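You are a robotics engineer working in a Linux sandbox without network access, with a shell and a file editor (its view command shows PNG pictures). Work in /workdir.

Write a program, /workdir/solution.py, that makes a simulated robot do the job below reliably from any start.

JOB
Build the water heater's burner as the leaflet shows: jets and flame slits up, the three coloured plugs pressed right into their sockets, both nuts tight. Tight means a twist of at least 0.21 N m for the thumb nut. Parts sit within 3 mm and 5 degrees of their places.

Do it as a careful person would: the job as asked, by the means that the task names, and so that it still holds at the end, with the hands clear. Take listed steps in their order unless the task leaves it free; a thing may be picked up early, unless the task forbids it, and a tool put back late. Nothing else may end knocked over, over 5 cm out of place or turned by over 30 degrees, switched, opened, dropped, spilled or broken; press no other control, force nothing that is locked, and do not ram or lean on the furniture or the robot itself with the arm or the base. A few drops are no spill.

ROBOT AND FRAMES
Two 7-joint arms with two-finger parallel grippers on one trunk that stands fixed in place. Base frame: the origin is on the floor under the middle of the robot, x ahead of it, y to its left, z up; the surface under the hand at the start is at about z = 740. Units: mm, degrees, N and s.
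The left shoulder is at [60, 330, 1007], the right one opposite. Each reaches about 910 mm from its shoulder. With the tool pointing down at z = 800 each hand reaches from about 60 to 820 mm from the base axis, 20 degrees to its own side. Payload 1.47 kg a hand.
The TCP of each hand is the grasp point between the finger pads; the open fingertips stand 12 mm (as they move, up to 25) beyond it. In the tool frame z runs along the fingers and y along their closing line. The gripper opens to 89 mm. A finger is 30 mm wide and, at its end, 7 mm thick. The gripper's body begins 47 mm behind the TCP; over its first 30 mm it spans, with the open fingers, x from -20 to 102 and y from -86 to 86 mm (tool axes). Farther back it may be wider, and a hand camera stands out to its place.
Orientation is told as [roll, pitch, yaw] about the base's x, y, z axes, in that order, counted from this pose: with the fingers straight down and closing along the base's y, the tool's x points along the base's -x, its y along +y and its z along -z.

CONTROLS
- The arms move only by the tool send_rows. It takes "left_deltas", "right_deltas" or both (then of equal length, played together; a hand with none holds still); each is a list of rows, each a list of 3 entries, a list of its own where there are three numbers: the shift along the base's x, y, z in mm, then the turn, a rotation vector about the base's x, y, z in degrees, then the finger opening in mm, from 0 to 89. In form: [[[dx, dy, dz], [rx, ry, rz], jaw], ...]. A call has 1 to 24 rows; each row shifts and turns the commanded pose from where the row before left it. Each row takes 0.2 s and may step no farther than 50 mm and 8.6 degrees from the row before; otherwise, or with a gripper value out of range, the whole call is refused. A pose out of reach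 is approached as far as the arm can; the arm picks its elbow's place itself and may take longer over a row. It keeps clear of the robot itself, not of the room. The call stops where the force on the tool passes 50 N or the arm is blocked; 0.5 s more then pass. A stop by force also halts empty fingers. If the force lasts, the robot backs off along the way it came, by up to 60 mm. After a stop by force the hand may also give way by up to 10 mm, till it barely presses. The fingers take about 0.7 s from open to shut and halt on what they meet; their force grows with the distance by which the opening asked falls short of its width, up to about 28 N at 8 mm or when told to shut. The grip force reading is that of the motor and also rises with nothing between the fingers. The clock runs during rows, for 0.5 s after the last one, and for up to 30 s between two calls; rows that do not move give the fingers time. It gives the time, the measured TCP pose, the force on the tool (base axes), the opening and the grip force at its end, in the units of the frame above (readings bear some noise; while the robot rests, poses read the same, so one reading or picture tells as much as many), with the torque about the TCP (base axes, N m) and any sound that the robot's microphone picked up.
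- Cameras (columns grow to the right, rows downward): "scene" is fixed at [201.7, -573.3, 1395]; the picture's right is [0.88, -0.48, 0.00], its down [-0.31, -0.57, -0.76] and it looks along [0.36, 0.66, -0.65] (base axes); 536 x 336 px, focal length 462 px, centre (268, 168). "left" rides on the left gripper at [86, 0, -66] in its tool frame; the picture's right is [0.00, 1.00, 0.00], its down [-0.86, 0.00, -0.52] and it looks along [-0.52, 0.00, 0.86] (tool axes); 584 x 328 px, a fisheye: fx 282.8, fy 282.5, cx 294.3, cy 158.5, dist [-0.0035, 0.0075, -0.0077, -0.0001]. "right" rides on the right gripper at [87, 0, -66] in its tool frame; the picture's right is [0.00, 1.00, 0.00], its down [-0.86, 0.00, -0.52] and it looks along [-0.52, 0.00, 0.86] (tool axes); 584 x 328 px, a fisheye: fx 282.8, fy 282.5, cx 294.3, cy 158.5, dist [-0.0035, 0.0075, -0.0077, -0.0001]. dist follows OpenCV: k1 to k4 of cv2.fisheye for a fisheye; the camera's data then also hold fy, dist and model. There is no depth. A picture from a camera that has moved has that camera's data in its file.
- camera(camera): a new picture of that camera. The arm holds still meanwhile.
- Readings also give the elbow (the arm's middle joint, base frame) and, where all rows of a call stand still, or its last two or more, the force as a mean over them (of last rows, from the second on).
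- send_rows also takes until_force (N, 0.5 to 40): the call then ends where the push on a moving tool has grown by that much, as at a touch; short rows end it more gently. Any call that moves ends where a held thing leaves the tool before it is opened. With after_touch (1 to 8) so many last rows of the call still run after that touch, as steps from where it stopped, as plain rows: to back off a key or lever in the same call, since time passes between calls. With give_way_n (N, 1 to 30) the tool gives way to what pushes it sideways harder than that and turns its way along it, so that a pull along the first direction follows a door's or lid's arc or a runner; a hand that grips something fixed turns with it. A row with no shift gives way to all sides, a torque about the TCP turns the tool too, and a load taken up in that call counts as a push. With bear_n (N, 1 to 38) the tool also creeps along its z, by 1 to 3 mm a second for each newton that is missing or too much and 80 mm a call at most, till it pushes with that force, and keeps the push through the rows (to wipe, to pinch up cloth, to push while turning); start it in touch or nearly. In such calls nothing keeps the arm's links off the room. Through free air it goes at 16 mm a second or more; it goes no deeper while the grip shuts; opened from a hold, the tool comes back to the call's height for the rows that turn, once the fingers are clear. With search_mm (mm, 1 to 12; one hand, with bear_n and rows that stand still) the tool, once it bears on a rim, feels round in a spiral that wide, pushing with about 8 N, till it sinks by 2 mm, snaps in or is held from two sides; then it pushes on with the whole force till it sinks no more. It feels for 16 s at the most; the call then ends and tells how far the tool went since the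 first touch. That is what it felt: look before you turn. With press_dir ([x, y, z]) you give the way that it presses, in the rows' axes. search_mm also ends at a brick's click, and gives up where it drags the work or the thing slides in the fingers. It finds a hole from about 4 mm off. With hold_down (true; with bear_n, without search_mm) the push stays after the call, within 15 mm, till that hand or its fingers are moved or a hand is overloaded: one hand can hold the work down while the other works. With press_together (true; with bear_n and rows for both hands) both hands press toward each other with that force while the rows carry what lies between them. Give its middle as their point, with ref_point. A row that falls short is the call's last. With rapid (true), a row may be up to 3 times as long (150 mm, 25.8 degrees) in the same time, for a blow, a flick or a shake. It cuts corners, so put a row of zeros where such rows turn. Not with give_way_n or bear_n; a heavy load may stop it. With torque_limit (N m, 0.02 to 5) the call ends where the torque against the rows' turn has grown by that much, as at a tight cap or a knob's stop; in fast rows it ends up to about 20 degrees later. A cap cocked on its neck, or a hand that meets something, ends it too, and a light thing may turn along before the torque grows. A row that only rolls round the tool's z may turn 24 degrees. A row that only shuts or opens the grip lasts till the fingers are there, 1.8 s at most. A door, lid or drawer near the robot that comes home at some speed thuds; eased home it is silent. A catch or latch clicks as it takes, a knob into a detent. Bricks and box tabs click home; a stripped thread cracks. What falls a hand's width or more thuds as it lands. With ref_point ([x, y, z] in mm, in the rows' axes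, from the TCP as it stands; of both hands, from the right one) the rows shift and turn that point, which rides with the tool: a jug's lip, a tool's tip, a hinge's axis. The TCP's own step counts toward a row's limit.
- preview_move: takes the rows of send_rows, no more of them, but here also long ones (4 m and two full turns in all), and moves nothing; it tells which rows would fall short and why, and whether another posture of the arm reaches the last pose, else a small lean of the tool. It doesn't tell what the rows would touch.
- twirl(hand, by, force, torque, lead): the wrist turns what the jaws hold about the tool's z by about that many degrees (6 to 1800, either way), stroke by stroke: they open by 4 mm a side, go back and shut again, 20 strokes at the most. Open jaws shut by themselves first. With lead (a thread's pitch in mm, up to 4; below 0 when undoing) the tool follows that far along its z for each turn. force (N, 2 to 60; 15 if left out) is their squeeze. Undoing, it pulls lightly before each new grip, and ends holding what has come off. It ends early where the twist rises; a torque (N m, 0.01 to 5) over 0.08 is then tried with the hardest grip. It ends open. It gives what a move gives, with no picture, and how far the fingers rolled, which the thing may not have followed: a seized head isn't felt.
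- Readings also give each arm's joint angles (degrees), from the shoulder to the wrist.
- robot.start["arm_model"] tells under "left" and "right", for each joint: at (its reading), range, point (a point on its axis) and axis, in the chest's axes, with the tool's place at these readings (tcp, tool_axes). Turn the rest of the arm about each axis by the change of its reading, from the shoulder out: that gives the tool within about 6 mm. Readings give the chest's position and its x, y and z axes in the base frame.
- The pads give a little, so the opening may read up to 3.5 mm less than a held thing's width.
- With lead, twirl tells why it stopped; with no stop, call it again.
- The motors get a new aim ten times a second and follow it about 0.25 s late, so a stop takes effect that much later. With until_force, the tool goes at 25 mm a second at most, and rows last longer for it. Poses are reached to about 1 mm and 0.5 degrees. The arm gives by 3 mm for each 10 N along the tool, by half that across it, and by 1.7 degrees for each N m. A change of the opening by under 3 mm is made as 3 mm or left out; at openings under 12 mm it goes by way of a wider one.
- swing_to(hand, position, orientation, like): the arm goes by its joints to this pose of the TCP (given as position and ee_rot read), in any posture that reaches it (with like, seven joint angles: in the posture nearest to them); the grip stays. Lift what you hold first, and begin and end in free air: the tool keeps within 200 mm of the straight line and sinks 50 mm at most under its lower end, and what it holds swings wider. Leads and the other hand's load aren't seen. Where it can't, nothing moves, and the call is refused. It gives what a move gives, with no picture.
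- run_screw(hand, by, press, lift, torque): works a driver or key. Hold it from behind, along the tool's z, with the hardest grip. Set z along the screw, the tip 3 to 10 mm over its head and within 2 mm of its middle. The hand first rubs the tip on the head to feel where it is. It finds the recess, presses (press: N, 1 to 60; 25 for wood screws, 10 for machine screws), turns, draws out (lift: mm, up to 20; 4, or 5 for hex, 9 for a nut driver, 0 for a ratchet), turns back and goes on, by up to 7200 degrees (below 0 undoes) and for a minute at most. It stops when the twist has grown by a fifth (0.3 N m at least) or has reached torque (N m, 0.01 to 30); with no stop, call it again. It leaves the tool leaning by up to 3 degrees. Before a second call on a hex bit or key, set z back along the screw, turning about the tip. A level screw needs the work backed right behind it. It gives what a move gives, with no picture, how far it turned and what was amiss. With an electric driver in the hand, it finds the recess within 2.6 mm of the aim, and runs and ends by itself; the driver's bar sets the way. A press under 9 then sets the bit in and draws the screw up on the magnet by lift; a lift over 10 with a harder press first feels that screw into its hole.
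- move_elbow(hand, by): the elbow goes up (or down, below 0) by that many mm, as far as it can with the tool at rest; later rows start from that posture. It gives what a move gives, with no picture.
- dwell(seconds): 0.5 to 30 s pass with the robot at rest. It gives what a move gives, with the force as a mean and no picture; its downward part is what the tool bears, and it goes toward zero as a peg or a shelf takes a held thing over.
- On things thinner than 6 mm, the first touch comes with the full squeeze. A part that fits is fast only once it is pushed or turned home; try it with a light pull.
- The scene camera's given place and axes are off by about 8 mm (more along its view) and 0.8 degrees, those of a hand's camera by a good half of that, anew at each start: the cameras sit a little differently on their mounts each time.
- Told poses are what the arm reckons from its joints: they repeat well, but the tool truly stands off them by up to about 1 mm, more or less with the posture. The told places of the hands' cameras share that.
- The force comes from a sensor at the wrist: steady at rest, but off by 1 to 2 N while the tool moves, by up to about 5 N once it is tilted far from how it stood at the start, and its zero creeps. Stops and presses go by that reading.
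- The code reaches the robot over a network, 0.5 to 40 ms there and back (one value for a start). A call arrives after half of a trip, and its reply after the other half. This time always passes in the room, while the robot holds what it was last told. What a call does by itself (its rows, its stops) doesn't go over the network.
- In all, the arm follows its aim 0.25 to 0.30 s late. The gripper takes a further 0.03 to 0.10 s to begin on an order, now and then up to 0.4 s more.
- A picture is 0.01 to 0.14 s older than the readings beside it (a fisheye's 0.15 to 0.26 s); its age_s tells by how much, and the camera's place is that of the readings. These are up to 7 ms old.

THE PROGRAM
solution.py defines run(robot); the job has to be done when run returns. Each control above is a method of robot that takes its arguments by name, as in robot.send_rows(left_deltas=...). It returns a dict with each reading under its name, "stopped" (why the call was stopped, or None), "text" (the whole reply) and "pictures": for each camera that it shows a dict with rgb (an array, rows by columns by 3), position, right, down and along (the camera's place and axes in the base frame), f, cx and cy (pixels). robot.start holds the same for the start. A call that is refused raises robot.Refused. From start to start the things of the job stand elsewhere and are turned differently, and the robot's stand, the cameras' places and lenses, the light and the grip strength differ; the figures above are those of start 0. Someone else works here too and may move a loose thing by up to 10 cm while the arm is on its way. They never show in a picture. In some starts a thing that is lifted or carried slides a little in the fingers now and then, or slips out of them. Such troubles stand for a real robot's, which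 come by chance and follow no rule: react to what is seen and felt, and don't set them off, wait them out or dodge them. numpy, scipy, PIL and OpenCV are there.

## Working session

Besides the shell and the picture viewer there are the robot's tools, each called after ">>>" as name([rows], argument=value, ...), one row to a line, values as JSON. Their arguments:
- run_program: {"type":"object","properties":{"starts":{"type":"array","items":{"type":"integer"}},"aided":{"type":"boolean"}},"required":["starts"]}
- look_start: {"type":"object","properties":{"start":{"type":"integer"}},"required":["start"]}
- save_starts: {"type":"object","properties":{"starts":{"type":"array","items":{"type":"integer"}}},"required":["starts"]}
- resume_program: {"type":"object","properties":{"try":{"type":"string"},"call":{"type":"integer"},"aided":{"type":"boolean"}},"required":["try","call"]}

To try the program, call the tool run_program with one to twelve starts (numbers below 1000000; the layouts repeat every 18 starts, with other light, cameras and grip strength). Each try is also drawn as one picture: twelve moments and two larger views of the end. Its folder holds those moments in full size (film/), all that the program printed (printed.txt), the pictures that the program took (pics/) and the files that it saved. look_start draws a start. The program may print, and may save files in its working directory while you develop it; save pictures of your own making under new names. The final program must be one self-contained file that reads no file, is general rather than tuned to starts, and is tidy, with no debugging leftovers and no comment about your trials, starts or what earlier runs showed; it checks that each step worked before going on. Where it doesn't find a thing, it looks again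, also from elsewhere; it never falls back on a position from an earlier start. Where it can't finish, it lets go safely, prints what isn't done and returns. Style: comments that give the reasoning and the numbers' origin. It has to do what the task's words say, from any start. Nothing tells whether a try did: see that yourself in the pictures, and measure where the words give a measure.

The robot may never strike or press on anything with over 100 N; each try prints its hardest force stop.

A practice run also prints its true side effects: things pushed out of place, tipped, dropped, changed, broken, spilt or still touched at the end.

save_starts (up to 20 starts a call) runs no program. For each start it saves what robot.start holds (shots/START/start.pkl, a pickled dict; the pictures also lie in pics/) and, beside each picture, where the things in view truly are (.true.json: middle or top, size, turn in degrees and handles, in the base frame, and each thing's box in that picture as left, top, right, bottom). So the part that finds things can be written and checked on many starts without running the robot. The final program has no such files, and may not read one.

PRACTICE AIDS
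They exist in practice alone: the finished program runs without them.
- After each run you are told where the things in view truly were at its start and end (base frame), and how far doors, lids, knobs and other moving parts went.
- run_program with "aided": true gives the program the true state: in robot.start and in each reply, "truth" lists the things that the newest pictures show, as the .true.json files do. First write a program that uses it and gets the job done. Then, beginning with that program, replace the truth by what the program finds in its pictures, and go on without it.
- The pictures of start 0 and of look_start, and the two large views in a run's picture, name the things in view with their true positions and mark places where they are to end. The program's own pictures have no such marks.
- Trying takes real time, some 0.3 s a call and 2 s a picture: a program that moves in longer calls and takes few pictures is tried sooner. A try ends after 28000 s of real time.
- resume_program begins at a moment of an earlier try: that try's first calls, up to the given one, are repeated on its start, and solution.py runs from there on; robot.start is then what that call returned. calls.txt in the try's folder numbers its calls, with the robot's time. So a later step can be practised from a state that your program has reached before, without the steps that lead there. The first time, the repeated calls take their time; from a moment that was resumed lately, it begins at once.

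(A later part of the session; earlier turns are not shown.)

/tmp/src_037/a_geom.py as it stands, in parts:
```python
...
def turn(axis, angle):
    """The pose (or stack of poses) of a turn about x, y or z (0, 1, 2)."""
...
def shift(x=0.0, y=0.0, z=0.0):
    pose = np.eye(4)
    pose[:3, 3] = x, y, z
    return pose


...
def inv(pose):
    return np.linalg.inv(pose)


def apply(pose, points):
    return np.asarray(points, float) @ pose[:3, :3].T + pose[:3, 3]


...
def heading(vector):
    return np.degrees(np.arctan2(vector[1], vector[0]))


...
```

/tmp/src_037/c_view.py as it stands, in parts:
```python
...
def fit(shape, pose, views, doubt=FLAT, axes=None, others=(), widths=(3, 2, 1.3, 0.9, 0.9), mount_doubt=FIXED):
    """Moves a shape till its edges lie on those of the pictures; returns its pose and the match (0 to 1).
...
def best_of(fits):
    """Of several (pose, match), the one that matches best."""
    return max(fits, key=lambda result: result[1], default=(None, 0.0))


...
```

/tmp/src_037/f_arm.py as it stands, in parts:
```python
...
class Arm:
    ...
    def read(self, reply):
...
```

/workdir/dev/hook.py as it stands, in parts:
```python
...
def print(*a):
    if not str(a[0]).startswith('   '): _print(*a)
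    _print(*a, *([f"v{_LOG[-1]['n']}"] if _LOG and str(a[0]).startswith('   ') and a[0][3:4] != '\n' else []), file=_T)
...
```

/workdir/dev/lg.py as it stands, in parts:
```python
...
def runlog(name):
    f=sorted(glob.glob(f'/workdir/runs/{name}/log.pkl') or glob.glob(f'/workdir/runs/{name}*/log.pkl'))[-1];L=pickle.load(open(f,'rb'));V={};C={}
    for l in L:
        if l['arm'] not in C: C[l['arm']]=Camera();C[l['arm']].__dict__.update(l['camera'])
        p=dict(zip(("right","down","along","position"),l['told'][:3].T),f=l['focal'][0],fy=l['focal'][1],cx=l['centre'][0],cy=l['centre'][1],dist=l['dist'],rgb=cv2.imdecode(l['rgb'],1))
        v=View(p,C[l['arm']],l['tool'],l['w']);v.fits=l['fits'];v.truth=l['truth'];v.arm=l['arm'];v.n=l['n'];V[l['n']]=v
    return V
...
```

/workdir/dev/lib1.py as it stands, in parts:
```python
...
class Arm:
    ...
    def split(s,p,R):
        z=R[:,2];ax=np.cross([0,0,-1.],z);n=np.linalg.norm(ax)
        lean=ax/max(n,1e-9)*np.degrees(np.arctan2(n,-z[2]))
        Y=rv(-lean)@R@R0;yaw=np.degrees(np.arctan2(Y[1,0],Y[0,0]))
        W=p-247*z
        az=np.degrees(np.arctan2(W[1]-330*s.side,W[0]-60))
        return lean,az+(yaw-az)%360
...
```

View /tmp/b.png

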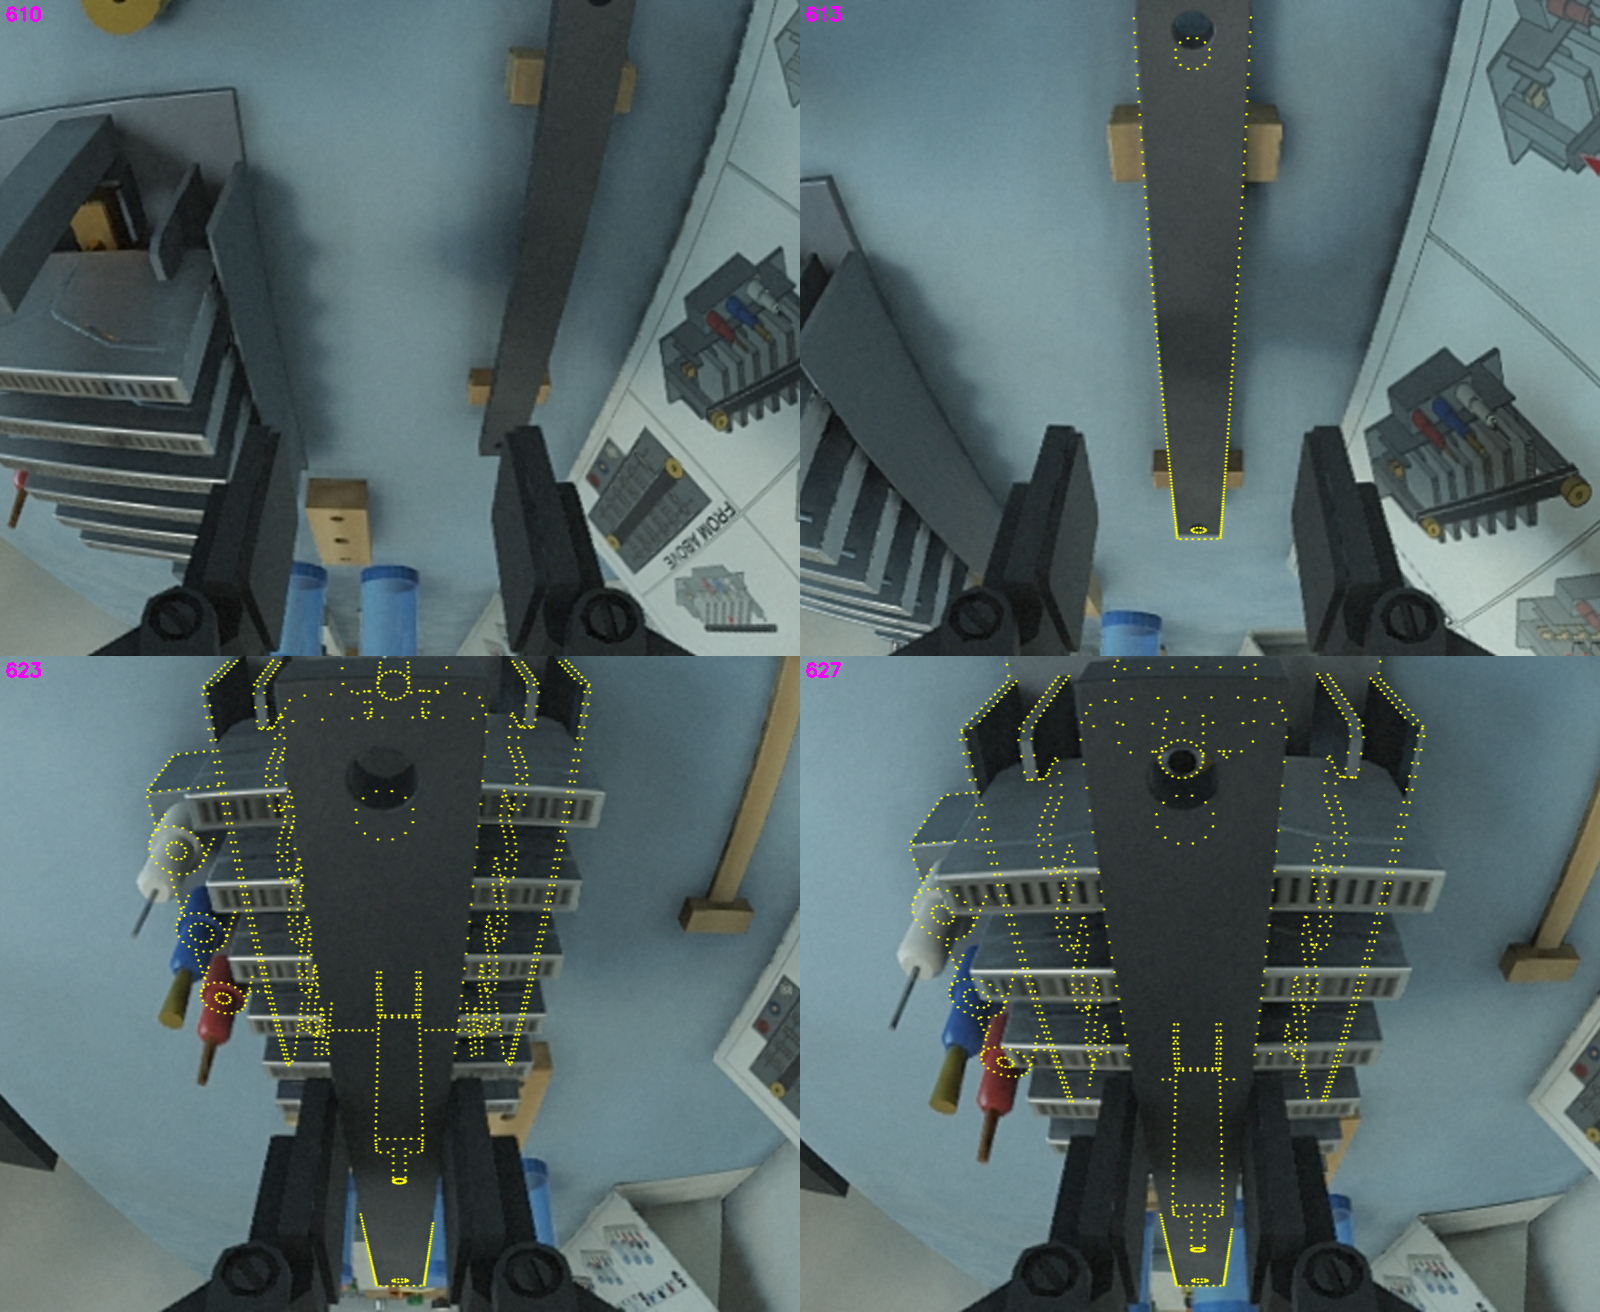

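```bash
cd /workdir && export OPENBLAS_NUM_THREADS=1 && cat > dev/t_held2.py <<'E'
exec(open('/workdir/dev/lg.py').read().split("if __name__")[0])
from multiprocessing import Pool
def one(f):
    run=f.split('/')[-2];V=runlog(run);out=[]
    for n in sorted(V):
        v=V[n]
        for who,name,taken,p,m in v.fits:
            if who!='check_load' or name not in('strap','manifold'): continue
            sh=SH[name];tool=v.tool
            pads=shift(*apply(tool,[0,0,15]))@turn(2,heading(tool[:3,1])-90);pads=pads@turn(0,np.degrees(np.arcsin(tool[2,1])))
            R=[fit(sh,taken@shift(x),[v],(0.7,0.3,1.5,0.2,0.5,0.3),pads,widths=(4,3,2,1.3,1,1)) for x in (0,-2,2,-4,4)]
            b=best_of(R);x0=(inv(taken)@R[0][0])[0,3];x1=(inv(taken)@b[0])[0,3]
            out.append((name,run,n,round(x0,1),round(x1,1),round(R[0][1],2),round(b[1]-R[0][1],3)))
    return out
fs=sorted(sum([glob.glob(f'/workdir/runs/{a}*/log.pkl') for a in sys.argv[1:]],[]))
with Pool(4) as P: out=sum(P.map(one,fs),[])
for name in ('strap','manifold'):
    o=[x for x in out if x[0]==name];print(name,len(o),'sd x0',np.std([x[3] for x in o]).round(2))
    for x in o:
        if abs(x[3]-x[4])>0.6: print('  ',*x[1:])
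E
nproc; time python3 dev/t_held2.py 034 035 036 040 042
```

```text
2
strap 179 sd x0 0.46
   034_start108 799 0.2 -3.0 0.4 0.224
   034_start108 805 -0.2 -3.9 0.21 0.032
   034_start108 809 0.5 2.4 0.16 0.073
   034_start109 551 0.1 3.9 0.75 0.015
   034_start109 556 0.3 -1.7 0.57 0.006
   034_start110 529 -0.1 -4.1 0.86 0.007
   034_start110 534 -0.1 -4.1 0.75 0.01
   034_start111 551 -0.1 1.9 0.83 0.001
   034_start111 555 -0.1 -4.1 0.85 0.006
   034_start116 551 -0.6 -4.4 0.73 0.038
   034_start116 555 -0.4 -4.1 0.42 0.024
   035_start117 567 0.3 1.9 0.4 0.055
   035_start118 618 -0.0 4.0 0.85 0.002
   035_start118 622 -0.0 2.0 0.87 0.002
   035_start118 640 -1.4 -2.2 0.82 0.016
   035_start118 648 -0.3 -1.7 0.59 0.005
   035_start119 551 -0.1 -3.9 0.27 0.002
   035_start120 560 0.7 1.5 0.59 0.044
   035_start120 564 0.4 1.9 0.56 0.042
   035_start121 632 0.2 3.3 0.6 0.004
   035_start121 636 0.6 1.7 0.64 0.017
   035_start122 567 0.5 1.9 0.75 0.008
   035_start124 516 0.2 1.0 0.54 0.03
   035_start124 520 0.1 0.9 0.56 0.034
   035_start124 524 0.2 1.1 0.46 0.031
   035_start125 587 -0.4 -1.9 0.77 0.047
   035_start125 592 -0.3 -2.4 0.65 0.064
   035_start125 596 -0.2 -3.1 0.64 0.031
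   036_start2016 520 0.0 2.0 0.74 0.005
   036_start2017 622 -0.1 -2.0 0.75 0.004
   036_start2017 627 -0.1 -2.0 0.75 0.003
   036_start2017 650 0.1 -1.2 0.54 0.054
   036_start2018 531 -0.1 -2.1 0.84 0.004
   036_start2019 625 -0.1 2.0 0.85 0.007
   036_start2019 629 -0.1 1.9 0.87 0.003
   036_start2019 652 0.3 1.0 0.58 0.006
   036_start2019 656 -0.1 -1.8 0.54 0.013
   036_start2020 562 -0.1 1.9 0.82 0.002
   036_start2020 567 0.0 -4.0 0.82 0.006
   036_start2020 590 -0.3 -0.9 0.63 0.052
   036_start2021 520 -0.8 -1.5 0.57 0.028
   036_start2021 524 -0.6 -1.7 0.56 0.006
   036_start2023 534 1.1 2.2 0.76 0.058
   036_start2023 539 1.0 2.1 0.65 0.007
   036_start2024 549 0.0 1.9 0.7 0.042
   040_start2027 130 -0.4 -3.6 0.68 0.042
   040_start2027 134 -0.2 -3.5 0.54 0.068
   040_start2027 138 -0.4 -3.9 0.52 0.052
   040_start2027 163 0.3 -1.9 0.43 0.023
   040_start2030 139 -0.9 -4.2 0.64 0.136
   040_start2030 143 0.1 -4.1 0.45 0.164
   040_start2030 147 -0.6 -4.0 0.5 0.062
   040_start2031 135 -0.6 2.5 0.77 0.006
   040_start2031 140 -0.1 -1.4 0.58 0.013
   040_start2031 144 0.4 4.4 0.53 0.044
   040_start2031 166 -0.2 4.1 0.41 0.025
   040_start2031 256 0.5 1.9 0.78 0.051
   040_start2031 261 -0.1 4.0 0.56 0.053
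   040_start2031 265 0.0 2.2 0.47 0.04
   040_start2031 286 0.8 2.3 0.6 0.088
   040_start2031 381 0.1 1.8 0.53 0.029
   040_start2031 385 -0.1 1.6 0.55 0.003
   040_start3006 132 0.1 -3.9 0.84 0.002
   040_start3006 136 0.0 4.0 0.7 0.009
   040_start3006 159 0.2 1.3 0.56 0.027
   040_start3006 297 0.7 -0.7 0.52 0.048
   042_start2030 619 0.2 4.5 0.65 0.15
   042_start2030 623 0.2 4.6 0.5 0.134
   042_start2030 627 -0.1 4.8 0.54 0.077
   042_start3007 588 0.1 4.1 0.37 0.017
   042_start3007 593 0.3 4.3 0.64 0.007
   042_start3007 611 0.3 1.0 0.72 0.001
   042_start3007 615 0.6 1.3 0.59 0.037
   042_start3007 619 0.2 0.9 0.56 0.046
   042_start3008 549 0.1 2.1 0.76 0.005
   042_start3008 567 0.4 1.6 0.78 0.056
   042_start3008 571 0.1 -1.7 0.63 0.033
   042_start3008 575 -0.5 -1.4 0.6 0.004
   042_start3009 689 0.1 4.0 0.81 0.005
   042_start3009 839 -0.8 -2.5 0.25 0.065
   042_start3009 968 -0.2 0.7 0.46 0.038
   042_start3010 628 -0.1 3.9 0.81 0.01
   042_start3010 633 -0.1 3.9 0.82 0.025
   042_start3010 656 0.0 -0.8 0.59 0.028
   042_start3010 660 0.2 -0.7 0.59 0.023
   042_start3011 575 0.1 -1.5 0.57 0.024
   042_start3011 579 0.1 -1.4 0.6 0.021
   042_start3013 610 0.3 -0.7 0.69 0.021
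   042_start3013 615 -0.6 -1.4 0.44 0.033
   042_start3013 619 -0.4 -1.3 0.42 0.051
   042_start3014 742 0.2 -2.6 0.69 0.018
   042_start3014 746 -0.3 -4.0 0.47 0.001
manifold 133 sd x0 0.5
   034_start108 103 0.0 -3.3 0.51 0.021
   034_start110 106 -0.3 -2.0 0.61 0.015
   034_start111 103 0.4 1.3 0.5 0.009
   034_start111 107 -0.1 1.9 0.35 0.199
   034_start112 97 -0.4 -2.1 0.4 0.052
   034_start112 101 -0.9 -1.9 0.46 0.03
   034_start113 98 0.7 2.3 0.45 0.033
   034_start113 102 0.4 1.6 0.52 0.015
   034_start113 106 0.2 -2.7 0.49 0.039
   034_start115 103 -0.5 0.4 0.55 0.003
   034_start116 102 -0.1 -0.8 0.65 0.029
   035_start118 93 0.6 2.2 0.6 0.052
   035_start118 97 0.4 2.1 0.59 0.057
   035_start119 98 0.4 3.4 0.48 0.063
   035_start119 102 0.5 3.2 0.39 0.016
   035_start119 106 0.4 2.1 0.49 0.031
   035_start121 104 0.1 2.2 0.43 0.096
   035_start122 104 -0.8 -4.1 0.43 0.101
   035_start122 108 -0.4 -4.1 0.5 0.02
   035_start124 104 0.4 -1.7 0.48 0.052
   035_start125 99 0.8 1.5 0.63 0.059
   035_start125 104 -0.6 -1.7 0.52 0.027
   036_start2016 101 0.2 1.4 0.6 0.057
   036_start2017 99 0.3 1.3 0.46 0.013
   036_start2017 103 0.3 1.7 0.44 0.001
   036_start2017 107 0.5 -2.2 0.35 0.132
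   036_start2020 99 -0.6 -1.9 0.5 0.015
   036_start2021 106 0.7 1.7 0.51 0.035
   036_start2022 99 -0.8 -1.7 0.53 0.031
   036_start2022 104 -0.6 -1.7 0.52 0.027
   036_start2023 107 0.7 1.3 0.55 0.014
   036_start2024 106 0.5 3.3 0.56 0.012
   040_start2025 99 -0.4 3.7 0.35 0.021
   040_start2025 104 -0.9 -2.2 0.45 0.08
   040_start2025 108 -0.8 -2.2 0.49 0.079
   040_start2030 99 0.3 1.0 0.5 0.099
   040_start2030 104 0.1 3.0 0.51 0.046
   040_start2031 107 0.5 1.6 0.48 0.076
   040_start2033 102 0.1 1.8 0.42 0.023
   040_start2033 106 0.4 2.1 0.46 0.056
   040_start3006 98 -0.7 -3.1 0.42 0.032
   040_start3006 102 -0.1 -2.1 0.34 0.049
   042_start3007 97 -0.0 1.3 0.53 0.005
   042_start3008 102 -0.3 -4.0 0.55 0.013
   042_start3009 192 -0.1 -2.9 0.57 0.031
   042_start3009 197 0.5 1.6 0.51 0.012
   042_start3009 225 -0.1 0.8 0.51 0.064
   042_start3010 97 -0.2 -1.2 0.55 0.035
   042_start3010 101 0.1 -1.2 0.48 0.05
   042_start3013 99 -0.3 -1.1 0.38 0.064
   042_start3013 108 -0.5 -1.2 0.52 0.016
real	0m50.616s
user	1m26.265s
sys	0m7.988s
```

```bash
cd /workdir && ls && ls src dev && wc -l src/* solution.py
```

```text
dev
pics
runs
shots
solution.py
src
start0
trace.txt
dev:
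build.py
bundle.py
cal.pkl
col.py
conf.py
depths.py
depths2.py
drops.py
ed.py
final.py
hook.py
kin.py
leaf.py
lg.py
lib0.py
lib1.py
logm.py
map0.pkl
map1.pkl
map10.pkl
map11.pkl
map12.pkl
map13.pkl
map14.pkl
map15.pkl
map16.pkl
map17.pkl
map2.pkl
map3.pkl
map4.pkl
map5.pkl
map6.pkl
map7.pkl
map8.pkl
map9.pkl
marg.py
meas.py
mk_resume.py
mont.py
picof.py
slides.py
sm.sh
snaps.py
state.py
survey_sol.py
sv.py
t_find.py
t_frame.py
t_held.py
t_held2.py
t_ins.py
t_ins2.py
t_lost.py
t_map.py
t_map2.py
t_plan.py
t_re.py
t_sits.py
t_sits2.py
t_slide.py
t_way.py
tr.sh
unused.py
v0.py
v_hand.py
v_lost.py
v_map.py
v_parts.py
x_collect.py
x_dims.py
x_drops.py
x_hand.py
x_hang.py
x_joint.py
x_prev.py
x_test.py

src:
a_geom.py
b_parts.py
c_view.py
d_find.py
d_lost.py
e_map.py
f_arm.py
g_plan.py
h_job.py
   161 src/a_geom.py
    76 src/b_parts.py
   187 src/c_view.py
   187 src/d_find.py
   119 src/d_lost.py
    78 src/e_map.py
   171 src/f_arm.py
   343 src/g_plan.py
   619 src/h_job.py
  2018 solution.py
  3959 total
```

```bash
cd /workdir && cat src/h_job.py
```

```text
# ---------------------------------------------------------------------------------------------
# The job.
# ---------------------------------------------------------------------------------------------


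class Step:
    """A part's place in the frame's axes, and the turns about it that are as good. `entry` is how high
    above it a part that misses comes to rest; one that sinks `sink` deeper has found its way in."""

    def __init__(self, name, kind, place, yaws, entry, sink):
        self.name, self.kind, self.entry, self.sink = name, kind, entry, sink
        self.places = [place @ turn(2, yaw) for yaw in yaws]

    def holds(self, pose):
        """Whether a part at a pose in the frame's axes has found its way in."""
        off = apply(pose - self.places[0], self.kind.shape.middle)
        return norm(off[:2]) < 4 and off[2] < self.entry - self.sink and pose[2, 2] > 0.99


# In the leaflet's order. The manifold meets its cradle's rim first, and a bar the teeth of the combs.
# Caught by one end only, the manifold tips in the fingers and sinks halfway, so it has to sink farther than that.
# A plug sinks 6 mm or more before its fit begins, a nut 4.5 mm before its thread does.
STEPS = [Step("jet manifold", MANIFOLDS, shift(z=FLOOR), (0, 180), 12.4, 8.5),
         *[Step(colour + " plug", PLUG_KINDS[colour], shift(x, SOCKET_Y, SOCKET_TOP), range(0, 360, 20), PIN, 4.2)
           for colour, (x, _) in SOCKETS.items()],
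         *[Step(f"bar {n + 1}", BARS, shift(x, 0, SLOT_BOTTOM), (90, 270), 20.5, 9) for n, x in enumerate(SLOTS)],
         Step("clamp strap", STRAPS, shift(z=POST_TOP), (0, 180), STUD_TOP - POST_TOP, 9),
         *[Step(f"thumb nut {n + 1}", NUTS, shift(x, 0, POST_TOP + 9), range(0, 360, 45), STUD_TOP - POST_TOP - 9, 2.7)
           for n, x in enumerate((-STUD_X, STUD_X))]]
# Camera places over one half of the table, 410 mm up: close enough together that several see each point.
SURVEY = ((400, 390), (400, 220), (400, 50), (580, 50), (580, 220), (580, 390), (760, 390), (760, 220), (760, 50))
SURVEY_SHIFTS = ((0, 0), (-50, 60), (-20, -50))  # each new survey looks from elsewhere
# Where a part is tried, from its aim: a hole takes it from about 0.6 mm off, so the places are 1.1 mm apart.
# The errors of camera and arm add up to 3 mm at the most. The aim itself is tried again before each ring.
PECKS = [spot for ring in (1, 2, 3) for spot in ((0, 0), *circle(0, 0, 0, 1.1 * ring, 6 * ring)[:, :2])]
SOLID = [FRAME, *(kind.shape for kind in PARTS)]
TRIES = 8  # at one step: enough to look twice, clear the way, and have the part slip again
TUG = 6.0  # newtons: no part weighs over 2, and the frame would come up at about 13
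CLOSE_UP = (5, 3, 2, 1.3, 1, 1)  # search widths in pixels; from close by a millimetre is two of them
SEEN = 0.35  # a shape that is there matches by 0.5 or more


def camera_at(x, y, z, yaw, pitch=31):
    """The tool's pose that puts its camera at a point; at 31 degrees of pitch it looks straight down."""
    return shift(x, y, z) @ turn(2, yaw) @ turn(1, pitch) @ DOWN @ shift(-86, 0, 66)


def parked(side, loaded=False):
    """Where a hand waits; with a load it stays over the table."""
    x, y, z, yaw = (390, 220, 1010, -20) if loaded else (280, 520, 1100, 40)
    return shift(x, y * side, z) @ turn(2, 180 + yaw * side) @ DOWN


def above(tool):
    return shift(*lift_way(tool)) @ tool


class Stuck(Mishap):
    """A part cannot be got at."""


class Job:
    def __init__(self, robot):
        self.arms = {arm.side: arm for arm in (Arm(robot, "left"), Arm(robot, "right"))}
        self.things = []  # everything on the table
        self.frame = None
        self.built = {}  # the parts in the burner, with their poses in the frame's axes
        self.done = {}  # the steps that are done, with their parts
        self.part = None  # the part in work
        self.load = self.grasp = None  # the part in a hand, and how it was taken
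        self.surveys = 0
        self.step = STEPS[0]  # debug
        self.misses = []  # hands and tool poses with which something has gone wrong

    def around(self, thing=None):
        """The things that stand about, but for one and for what is being carried."""
        return [other for other in self.things if other is not thing and other is not self.load]

    def loose(self, kind):
        return [thing for thing in self.things if thing.kind is kind and thing not in self.built]

    def to_do(self):
        return [step for step in STEPS if step not in self.done]

    def in_burner(self, thing, margin=0):
        x, y, _ = apply(inv(self.frame.pose), thing.middle)
        return abs(x) < STUD_X + margin and abs(y) < 59 + margin

    # Moving ------------------------------------------------------------------------------------

    def move(self, arm, goal):
        """Takes a hand to a pose through free air; returns whether the arm could follow."""
        if max(gap(arm.tool, goal)) < 3:
            return True
        load = None if arm.held is None else apply(arm.held, self.load.shape.corners)
        way = plan_way(arm.tool, goal, arm.side, arm.jaw or arm.width, self.around(), load)
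        if way is None:
            raise Mishap("there is no free way for the hand")
        if not arm.follow(way) and arm.stopped != "out of reach":
            raise Mishap(f"the hand was stopped on its way ({arm.stopped})")
        return max(gap(arm.tool, goal)) < 6

    def park(self, arm):
        """Draws an arm back and unwinds it."""
        goal = parked(arm.side, arm.held is not None)
        if not self.move(arm, goal):
            raise Mishap("the arm cannot be drawn back")
        arm.unwind(goal)

    def retreat(self, arm):
        """Gets a hand out of whatever it has run into: it rises till there is a free way back."""
        for _ in range(5):
            try:
                return self.park(arm)
            except Mishap:
                arm.go(above(arm.tool), 10, until_force=15)
        arm.unwind(parked(arm.side, arm.held is not None))

    def travel(self, arm, goal, fresh=False):
        """Takes a hand to its work, with the other one out of the way and no joint at its end."""
        self.park(self.arms[-arm.side])
        # Past 90 degrees the shoulder is about to turn over, and would soon meet its end.
        if not self.move(arm, goal) or abs(arm.joints[[0, 2]]).max() > (90 if fresh else 165):
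            self.park(arm)
            if not self.move(arm, goal):
                raise Mishap("the arm cannot reach its work")

    # Looking -----------------------------------------------------------------------------------

    def overview(self, arm):
        """Pictures of one half of the table, from above everything on it; each time from other places."""
        arm.jaw, views = OPEN, []
        dx, dy = SURVEY_SHIFTS[self.surveys % len(SURVEY_SHIFTS)]
        for x, y in SURVEY:
            arm.go(camera_at(x + dx, (y + dy) * arm.side, 1150, 180))
            views.append(arm.look())
        arm.go(parked(arm.side))
        return views

    def burner(self):
        """The frame and the parts in it as one kind of thing; the bars give it a second outline, 86 mm up."""
        if not self.built:
            return FRAMES
        parts = [apply(place, solid) for thing, place in self.built.items() for solid in thing.shape.solids]
        shape = Shape(FRAME.solids + parts, step=4.0)
        return Kind("burner", shape, [*FRAMES.rests, (shift(), 86)], FRAMES.paint, FRAMES.yaws)

    def kept(self):
        """The things whose poses are better known than a survey would find them."""
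        return [self.frame, *(thing for thing in self.things if thing.handled and thing is not self.part)]

    def survey(self):
        """Looks over the table, again if the frame is not to be seen, and takes stock. Returns the pictures."""
        burner = self.burner()
        for _ in SURVEY_SHIFTS:
            halves = {arm: self.overview(arm) for arm in self.arms.values()}
            self.surveys += 1
            if self.frame is None:
                for own in halves.values():
                    place_camera(own)
                    balance_camera(own)
            views = sum(halves.values(), [])
            leaflets = find_leaflets(views)
            # Plugs hide much of the sockets' colours, so a weak find gets a hearing, and so does the last pose.
            guesses = [thing.pose for thing in find(burner, 1, views, leaflets, least=0.1) + [self.frame] if thing]
            pose, match = best_of(fit(burner.shape, guess, nearest(views, guess, 5)) for guess in guesses)
            print("   survey", len(guesses), self.frame and (pose - self.frame.pose)[:2, 3], round(match, 2))
            if match > SEEN:
                break
        else:
            raise Mishap("the burner's frame is not to be seen")
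        if self.frame is None:
            self.things, self.frame = leaflets, Thing(FRAME, pose, FRAMES)
            for arm, own in halves.items():
                pose = self.calibrate(arm, own, pose)
        self.set_frame(pose)
        self.things = take_stock(views, [*leaflets, *self.kept()])
        print("   stock", [(t.kind.name, t.pose[:3, 3].round().astype(int).tolist()) for t in self.things if t.kind is self.step.kind and t not in self.built])
        return views

    def look_round(self, arm, point, tool, yaws):
        """Pictures of a point from several sides, counted from its bearing. `tool` is the tool's pose from
        the point; where the arm cannot be there, it stays higher or nearer its shoulder."""
        arm.jaw, views = OPEN, []
        inward = (shoulder(arm.side) - point) * [1, 1, 0]
        ways = itertools.product(np.arange(0, 0.5, 0.05), range(0, 121, 30))
        ways = sorted(ways, key=lambda way: 600 * way[0] + way[1])
        for yaw in heading(-inward) + np.array(yaws):
            for share, rise in ways:
                pose = shift(*point + share * inward + rise * UP) @ turn(2, yaw) @ tool
                if max(view_cost(shift(z=z) @ pose, arm.side, OPEN, self.things) for z in (0, 20)) < 4:
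                    with contextlib.suppress(Mishap):
                        self.travel(arm, pose)
                        views.append(arm.look())
                    break
        self.retreat(arm)
        return views

    def look_twice(self, arm, tool, fresh=False):
        """Pictures from one side of a pose over a part, and from that pose. Heights are poorly told by one."""
        stands = [(5, tool)] + [(2 - abs(y) / 40 - z / 90, shift(z=z) @ tool @ shift(y=y))
                                for y in (55, -55, 30, -30) for z in (45, 20)]
        _, aside = min(stands, key=lambda stand: stand[0] + view_cost(stand[1], arm.side, arm.jaw, self.around()))
        views = []
        for pose in (aside, tool):
            self.travel(arm, pose, fresh and not views)
            views.append(arm.look())
        return views

    def calibrate(self, arm, overview, frame):
        """A camera that is turned on its mount sees the frame elsewhere from each side; that tells
        the turn. Returns the frame's pose."""
        close = self.look_round(arm, frame[:3, 3], camera_at(0, 0, 310, 0, 20), (60, 180, 300))
        for widths in ((5, 4, 3, 2, 1.5), (2, 1.5, 1)):
            views = close + nearest(overview, frame, 3)
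            frame, _ = fit(FRAME, frame, views, widths=widths, mount_doubt=(0, 0, 0, 0.5, 0.5, 0.5))
            place_camera(overview)
        return frame

    def begin(self):
        for arm in self.arms.values():
            arm.go(shift(z=max(0, 1060 - arm.tool[2, 3])) @ arm.tool)  # above the leaflets' tops
            arm.go(parked(arm.side))
        self.survey()

    def seek(self, step, views, untouched):
        """Finds the part in work, wherever it has fallen, and takes stock again. Whatever the survey has
        found of its kind, but for the `untouched` poses, may be that part in another rest, or nothing at all."""
        kind, part = FALLEN[step.kind], self.part
        doubtful = [t for t in self.loose(step.kind) if all(gap(t.pose, pose)[0] > 6 for pose in untouched)]
        known = [t for t in self.things if t.kind and t not in doubtful]
        guesses = [t.pose for t in doubtful] + [part.pose, self.frame.pose @ step.places[0]]
        best, belief = None, 0.0
        for pose in likely_falls(kind, views, known, part.middle, guesses):
            point = apply(pose, kind.shape.middle)
            arm, near = self.arms[1 if point[1] > 0 else -1], beside(pose, known)
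            close = self.look_round(arm, point, shift(-60, 0, 110) @ DOWN, (45, 135, 225, 315))
            seen = jolted(kind, pose, [unexplained(view, near) for view in close + nearest(views, pose, 2)], near)
            print("   seek", point, apply(seen[0], kind.shape.middle), round(np.degrees(np.arccos(seen[0][2, 2]))), round(seen[1], 2))
            best, belief = best_of([(best, belief), seen])
            if belief > 0.45:  # a part in the open gets 0.4 to 0.7, one among others 0.3, and a look-alike less
                break
        known = [thing for thing in self.things if thing.kind is LEAFLETS] + self.kept()
        if belief > 0.25:
            part.pose = settled(kind, best, part.pose)
            self.things = take_stock(views, [*known, part])
        else:
            self.things = take_stock(views, known, [part])

    def look_again(self, step):
        """Takes stock after a mishap. A part that has been handled, or is missing, may lie any way up."""
        untouched = [thing.pose for thing in self.loose(step.kind) if thing is not self.part]
        views = self.survey()
        if not (self.part and self.part.handled):
            if sum(thing.kind is step.kind for thing in self.things) == PARTS[step.kind]:
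                self.part = None
                return
            self.part = Thing(step.kind.shape, (self.part or self.frame).pose, step.kind)
            self.part.handled = True
        self.seek(step, views, untouched)

    def set_frame(self, seen):
        """The frame carries along the parts in it."""
        self.frame.pose = shift(*seen[:2, 3], TABLE) @ turn(2, heading(seen[:, 0]))
        for thing, place in self.built.items():
            thing.pose = self.frame.pose @ place

    def check_frame(self, views):
        """Finds the frame and returns its pose as the camera sees it:
        height and tilt are left free, which takes up the errors of arm and camera."""
        hiding = [*self.built, *([self.load] if self.load else [])]
        seen, match = fit(FRAME, self.frame.pose, views, (2, 2, 1.5, 0.3, 0.3, 1), others=hiding, widths=CLOSE_UP)
        if match < SEEN:
            raise Mishap("the frame is not where it was")
        self.set_frame(seen)
        return seen

    def check_load(self, arm, view):
        """Sees to it that the part is still in the fingers, and fits it with the hand's own camera. The
        pads hold it square, but it may have slid along them; a plug is tilted, so that can be any way."""
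< truncated lines 283-308 >
...pose @ grasp.tool, inv(grasp.held), grasp.width)

    def take(self, arm, thing, tool, held, width):
        """Comes down to a pose and grips. `held` is where the part then is in the tool's axes."""
        opening = arm.jaw
        arm.go(shift(*0.6 * lift_way(tool)) @ tool)
        arm.go(tool, 3, until_force=5)
        if gap(arm.tool, tool)[0] > 4:
            raise Mishap("the fingers met something on their way down")
        arm.grip(0)
        if not -4 < arm.width - width < 3:  # the pads give by up to 3.5 mm
            arm.grip(opening)
            raise Mishap("the fingers did not close on the part")
        self.load, arm.held, arm.taken, thing.handled = thing, held, held, True

    def lift(self, arm):
        """Lifts the part in the fingers; a nut as high as the studs may have to be run off one first."""
        if self.load.kind is NUTS and self.load.pose[2, 3] > TABLE + POST_TOP:
            self.unscrew(arm)
        if not arm.go(above(arm.tool), 5, until_force=TUG):
            raise Mishap(f"the part did not come up ({arm.stopped})")
        self.check_load(arm, arm.look())

    def release(self, arm):
        arm.press(0)
        self.load.pose = arm.tool @ arm.held
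        arm.grip(min(arm.width + 8, OPEN))
        self.load = arm.held = None
        arm.go(above(arm.tool), 15)

    def lay_down(self, arm, spot):
        """Sets the part in the fingers down at a pose, allowing for how it has slid."""
        thing, tool = self.load, spot @ self.grasp.laid
        self.travel(arm, above(tool))
        self.check_load(arm, arm.look())
        tool = shift(*apply(tool @ (inv(self.grasp.held) - arm.held), thing.shape.middle)[:2]) @ tool
        tool = shift(z=TABLE - thing.shape.foot(tool @ arm.held)) @ tool
        if arm.go(shift(z=6) @ tool, 4, until_force=5):
            arm.go(shift(z=-3) @ tool, 1.5, until_force=3)
        if not self.still_holds(arm):
            raise Mishap("the part has slipped out of the fingers")
        if arm.tool[2, 3] > tool[2, 3] + 12:  # more than it can have slid
            raise Mishap("something lies where the part was to be laid down")
        self.release(arm)
        thing.pose = spot

    def put_aside(self, arm):
        """Lays down the part in the fingers, wherever there is room."""
        handy = (spot for spot in free_spots(self.load, STAGES[self.load.kind][self.grasp.stage], self.around())
                 if stance_cost(spot @ self.grasp.laid, arm.side, arm.width + 8, self.around()) < 4)
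        for spot in itertools.islice(handy, 0, 30, 10):
            with contextlib.suppress(Mishap):
                return self.lay_down(arm, spot)
            if not self.still_holds(arm):
                return
        raise Mishap("there is nowhere to lay the part down")

    def still_holds(self, arm):
        """Whether the part is still in the fingers: they are told to shut, so without it they close.
        A move ends where a part slips out, so the hand is then over the place where it fell."""
        if arm.held is not None:
            arm.rest(3)
            if arm.width < 1:
                self.load.pose = arm.tool @ arm.held
                self.load = arm.held = None
        return arm.held is not None

    def snap_home(self, arm, home):
        """Pushes a plug harder and harder till it snaps; push fits take up to 30 N. A plug that jams or
        slides in the fingers stands straight again once it is let go, and is then gripped anew."""
        for _ in range(3):
            for force in (14, 22, 30, 38):
                arm.press(force)
                if "snap" in arm.heard:
                    return
            arm.press(0)
            arm.grip(arm.width + 8)
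            arm.go(shift(z=5) @ home)
            arm.grip(0)
        raise Mishap("the plug did not snap home")

    def tighten(self, arm):
        """Runs a nut down its stud. One twirl gives a good two turns, and the thread takes six."""
        arm.press(0)
        turned, tight = 0, False
        while not tight and turned < 12 * 360:
            more, tight = arm.twirl(1800)
            turned += max(more, 360 * (not tight))
        print("   turned", turned, tight)
        if tight and turned > 4 * 360:
            return
        if tight:  # it has jammed on the way
            self.unscrew(arm)
        arm.grip(0)
        raise Mishap("the nut did not run down its stud")

    def unscrew(self, arm):
        """Turns a nut back till it has come off; the twirl then ends with the fingers on it."""
        wrist = arm.joints[6]
        for _ in range(6):
            arm.twirl(-1800)
            if arm.width < 30:
                break
        arm.grip(0)
        if arm.go(shift(z=15) @ arm.tool, 3, until_force=TUG):
            arm.roll_to(wrist)

    def insert(self, arm, step, place):
        """Brings the part in the fingers over its place, with frame and part in the same picture, and
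        lowers it till it is in. Where it meets a rim it feels for the way in, peck by peck.
        Returns the pose in which the tool would have it right home."""
        frame = self.frame.pose

        def tool_at(height):
            return shift(z=height) @ frame @ place @ inv(arm.held)

        def height():
            return (arm.tool @ arm.held - frame @ place)[2, 3]

        # It arrives clear of the studs if the arm reaches that high, as the frame may have been moved.
        clear = max(STUD_TOP + 25 - self.load.shape.foot(place), step.entry + 40)
        arrival = min(np.linspace(clear, step.entry + 30, 6),
                      key=lambda level: view_cost(tool_at(level), arm.side, arm.width, []) - level / 10)
        self.travel(arm, tool_at(arrival))
        for level in (step.entry + 8, step.entry + 3):
            view = arm.look()
            self.check_load(arm, view)
            frame = self.check_frame([view])
            if not arm.go(tool_at(level), 5, until_force=10):
                raise Mishap(f"the hand was stopped above the burner ({arm.stopped})")
        rim = step.entry
        for offset in PECKS:
            arm.settle(shift(*offset) @ tool_at(step.entry + 3))
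            arm.go(shift(z=-3 - height()) @ arm.tool, 1.5, until_force=7)
            print("   touch", round(height(), 1))
            if not self.still_holds(arm):
                break
            if height() < rim - step.sink:
                return shift(z=-height()) @ arm.tool
            rim = max(rim, min(height(), step.entry + 3))
            arm.go(shift(z=3) @ arm.tool)
        raise Mishap("the part did not find its way in")

    def sits(self, arm, thing, place, entry):
        """Whether a part is seen in its place. An end that has caught on a rim stands `entry` high, of which
        the fit shows more than half; its error on a part that lies well is a quarter of that at the most."""
        views = self.look_twice(arm, arm.tool)
        goal = self.check_frame(views) @ place
        hiding = [self.frame, *self.built]
        pose, match = fit(thing.shape, goal, views, (2, 2, 3, 2, 2, 2), others=hiding, widths=CLOSE_UP)
        print("   confirm", (pose - goal)[:3, 3], rotvec(pose @ inv(goal)), round(match, 2), round(norm(apply(pose - goal, thing.shape.corners)).max(), 1))
        return match > SEEN and norm(apply(pose - goal, thing.shape.corners)).max() < 0.4 * entry

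    def seat(self, arm, step, place, home):
        """Makes fast a part that has found its way in. A plug is heard to snap and a nut is felt to come
        tight; the other parts just lie there, so they are looked at, and taken out again if they lie badly."""
        thing = self.load
        wrist = arm.joints[6]
        if step.kind is NUTS:
            self.tighten(arm)
            self.release(arm)
            arm.roll_to(wrist)
        elif step.kind.name in SOCKETS:
            self.snap_home(arm, home)
            self.release(arm)
        else:
            arm.press(8)
            arm.press(0)
            grip = arm.tool, arm.held, arm.width
            self.release(arm)
            if not self.sits(arm, thing, place, step.entry):
                self.take(arm, thing, *grip)
                raise Mishap("the part does not sit in its place")
        self.built[thing], self.done[step] = place, thing
        thing.pose = self.frame.pose @ place

    def choose(self, step):
        """Chooses the part in work and returns its plan. No other goes in while one lies astray in the burner."""
        loose = sorted(self.loose(step.kind),
                       key=lambda thing: (thing is not self.part, not self.in_burner(thing), abs(thing.pose[1, 3])))
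        if not loose or self.part not in (None, loose[0]):
            raise Stuck("the part is not to be seen")
        targets, self.part = [self.frame.pose @ place for place in step.places], loose[0]
        for thing in loose[:1] if self.in_burner(self.part) else loose:
            plan = plan_move(thing, targets, self.around(thing), self.misses)
            if plan:
                self.part = thing
                return plan
        raise Stuck("there is no way to take the part")

    def install(self, step):
        """Takes a part to its place, if need be by way of spots where it is turned or can be gripped better."""
        for _ in range(5):
            side, grasp, pose, final = self.choose(step)
            thing, arm, place = self.part, self.arms[side], inv(self.frame.pose) @ pose
            print("   plan", "LR"[side < 0], grasp.width, grasp.stage, final, round(norm(lean_and_yaw(thing.pose @ grasp.tool)[0])))
            there = final and step.holds(inv(self.frame.pose) @ thing.pose)  # it has fallen into its place
            if there and step.kind in (MANIFOLDS, BARS, STRAPS):
                thing.pose = shift(z=(pose - thing.pose)[2, 3]) @ thing.pose
            self.misses.append((side, thing.pose @ grasp.tool))  # till it has worked
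            self.pick(arm, thing, grasp)
            arm.heard = ""
            if there:
                return self.seat(arm, step, place, shift(z=(pose - thing.pose)[2, 3]) @ arm.tool)
            self.lift(arm)
            self.misses[-1] = (side, pose @ grasp.laid)
            if final:
                return self.seat(arm, step, place, self.insert(arm, step, place))
            self.lay_down(arm, pose)
            self.misses.pop()
        raise Mishap("the part could not be laid handily")

    # Mishaps -----------------------------------------------------------------------------------

    def take_out(self):
        """Takes the part in work out of the burner and lays it on the table."""
        thing = self.part
        if thing not in self.things:
            raise Stuck("the part is not to be seen")
        if self.in_burner(thing, 10):
            picks = ways_to_take(thing, self.around(thing), self.misses)
            if not picks:
                raise Stuck("there is no way to take the part")
            _, side, grasp, _ = picks[0]
            print("   out", thing.kind.name, "LR"[side < 0], grasp.width, grasp.stage, round(norm(lean_and_yaw(thing.pose @ grasp.tool)[0])))
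            self.misses.append((side, thing.pose @ grasp.tool))
            self.pick(self.arms[side], thing, grasp)
            self.lift(self.arms[side])
            self.put_aside(self.arms[side])

    def drag(self, thing):
        """Draws a part into the open. The pads grip better than the table does, and 8 N is four times its weight."""
        plan = plan_drag(thing, self.around(thing))
        print("   drag", plan and plan[2])
        if plan:
            side, tool, way = plan
            arm = self.arms[side]
            arm.grip(0)
            self.travel(arm, above(tool), fresh=True)
            arm.go(shift(z=-8) @ tool, 3, until_force=3)
            if arm.stopped and arm.tool[2, 3] < tool[2, 3] + 8:
                arm.go(shift(*way) @ arm.tool, 4, bear_n=8, press_dir=[0, 0, -1])
                thing.pose, thing.handled = shift(*way) @ thing.pose, True
            arm.go(above(arm.tool), 15)
            self.park(arm)

    def make_room(self):
        """Helps a part that cannot be got at. If it is in the burner, or was lost within a hand's width of it,
        whatever covers the floor there comes out, the manifold only when that was not enough."""
        part, seen = self.part, self.part in self.things
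        covers = ([step for step in reversed(self.done) if step.kind in (NUTS, STRAPS, BARS)]
                  or [step for step in self.done if step.kind is MANIFOLDS])
        if covers and self.in_burner(part, 0 if seen else 100):
            for step in covers:
                cover = self.done.pop(step)
                del self.built[cover]
                with contextlib.suppress(Stuck):
                    self.complete(step, cover)
            self.part = part
        elif seen:
            with contextlib.suppress(Mishap):
                self.drag(part)

    def free_hands(self):
        """Empties both hands and parks them. A part that is stuck is left where it is."""
        for arm in self.arms.values():
            if self.still_holds(arm):
                arm.press(0)
                if arm.go(above(arm.tool), 5, until_force=TUG) or arm.stopped == "out of reach":
                    self.put_aside(arm)
                elif self.still_holds(arm):
                    self.release(arm)
            self.retreat(arm)

    def complete(self, step, cover=None):
        """Does a step, or undoes it by taking out its part, the `cover`. After a mishap it clears up, takes stock anew
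        and tries again. A part that has had to be dug out waits on the table till its step is due again."""
        self.misses, self.part, stuck = [], cover, 0
        for tries_left in range(TRIES)[::-1]:
            self.step = step  # debug
            try:
                return self.take_out() if cover or step is not self.to_do()[0] else self.install(step)
            except Mishap as mishap:
                print(f"{step.name}: {mishap}")
                stuck += isinstance(mishap, Stuck)
                if not tries_left or cover and stuck > 1:
                    raise
                cornered = isinstance(mishap, Stuck) and stuck > 1  # a second look has not helped
            self.free_hands()
            if cornered:
                self.make_room()
            self.look_again(step)

    def build(self):
        self.begin()
        for _ in range(4 * len(STEPS)):  # steps that were undone come again
            if self.to_do():
                print("   \n" + self.to_do()[0].name)
                self.complete(self.to_do()[0])


def run(robot):
    job = Job(robot)
    try:
        job.build()
    except Mishap as mishap:
        print(f"Stopped: {mishap}.")
    try:
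        job.free_hands()
    except Mishap as mishap:
        print(f"The hands are not clear: {mishap}.")
    print("Not done: " + ", ".join(step.name for step in job.to_do()) if job.to_do() else "The burner is built.")
```

```bash
cd /workdir && sed -n 278,312p src/h_job.py; cat dev/t_held2.py; cat dev/final.py
```

```text
        return seen

    def check_load(self, arm, view):
        """Sees to it that the part is still in the fingers, and fits it with the hand's own camera. The
        pads hold it square, but it may have slid along them; a plug is tilted, so that can be any way."""
        if not self.still_holds(arm):
            raise Mishap("the part has slipped out of the fingers")
        thing, taken = self.load, arm.tool @ arm.taken
        pads = shift(*apply(arm.tool, [0, 0, 15])) @ turn(2, heading(arm.tool[:3, 1]) - 90)
        pads = pads @ turn(0, np.degrees(np.arcsin(arm.tool[2, 1])))
        doubt = (1.5 if thing.kind.name in SOCKETS else 0.7, 0.3, 1.5, 0.2, 0.5, 0.3)
        thing.pose, _ = fit(thing.shape, taken, [view], doubt, pads, widths=(4, 3, 2, 1.3, 1, 1))
        print("   held", (inv(pads) @ thing.pose @ inv(taken) @ pads)[:3, 3], round(_, 2))
        arm.held = inv(arm.tool) @ thing.pose

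    # Handling ----------------------------------------------------------------------------------

    def pick(self, arm, thing, grasp):
        """Finds a part again from close by, and grips it."""
        tool = thing.pose @ grasp.tool
        roomy = [opening for opening in grasp.opening + np.array([0, 3, 9, 15])
                 if opening <= OPEN and clearance(tool, arm.side, opening, self.around(thing), lift_way(tool))[0] > 4]
        arm.jaw = max(roomy, default=grasp.opening)
        views = self.look_twice(arm, above(tool), fresh=True)
        near = [t for t in self.around(thing) if t.shape in SOLID and gap(t.pose, thing.pose)[0] < 150]
        pose, match = look_closely(thing, views, near, tool[:3, 1])
        print("   pick", (pose - thing.pose)[:3, 3], round(gap(pose, thing.pose)[1], 1), round(match, 2))
        if match < 0.2:
            raise Mishap("the part is not where it was")
        thing.pose, self.grasp = pose, grasp
        self.take(arm, thing, pose @ grasp.tool, inv(grasp.held), grasp.width)

    def take(self, arm, thing, tool, held, width):
        """Comes down to a pose and grips. `held` is where the part then is in the tool's axes."""
        opening = arm.jaw
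exec(open('/workdir/dev/lg.py').read().split("if __name__")[0])
from multiprocessing import Pool
def one(f):
    run=f.split('/')[-2];V=runlog(run);out=[]
    for n in sorted(V):
        v=V[n]
        for who,name,taken,p,m in v.fits:
            if who!='check_load' or name not in('strap','manifold'): continue
            sh=SH[name];tool=v.tool
            pads=shift(*apply(tool,[0,0,15]))@turn(2,heading(tool[:3,1])-90);pads=pads@turn(0,np.degrees(np.arcsin(tool[2,1])))
            R=[fit(sh,taken@shift(x),[v],(0.7,0.3,1.5,0.2,0.5,0.3),pads,widths=(4,3,2,1.3,1,1)) for x in (0,-2,2,-4,4)]
            b=best_of(R);x0=(inv(taken)@R[0][0])[0,3];x1=(inv(taken)@b[0])[0,3]
            out.append((name,run,n,round(x0,1),round(x1,1),round(R[0][1],2),round(b[1]-R[0][1],3)))
    return out
fs=sorted(sum([glob.glob(f'/workdir/runs/{a}*/log.pkl') for a in sys.argv[1:]],[]))
with Pool(4) as P: out=sum(P.map(one,fs),[])
for name in ('strap','manifold'):
    o=[x for x in out if x[0]==name];print(name,len(o),'sd x0',np.std([x[3] for x in o]).round(2))
    for x in o:
        if abs(x[3]-x[4])>0.6: print('  ',*x[1:])
# final.py: src without the debug lines -> solution.py
import glob,re
s=''.join(open(f).read() for f in sorted(glob.glob('/workdir/src/*.py')))
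s=''.join(l for l in s.splitlines(True) if not l.lstrip().startswith('print("   ') and not l.rstrip().endswith('# debug'))
open('/workdir/solution.py','w').write(s)
```

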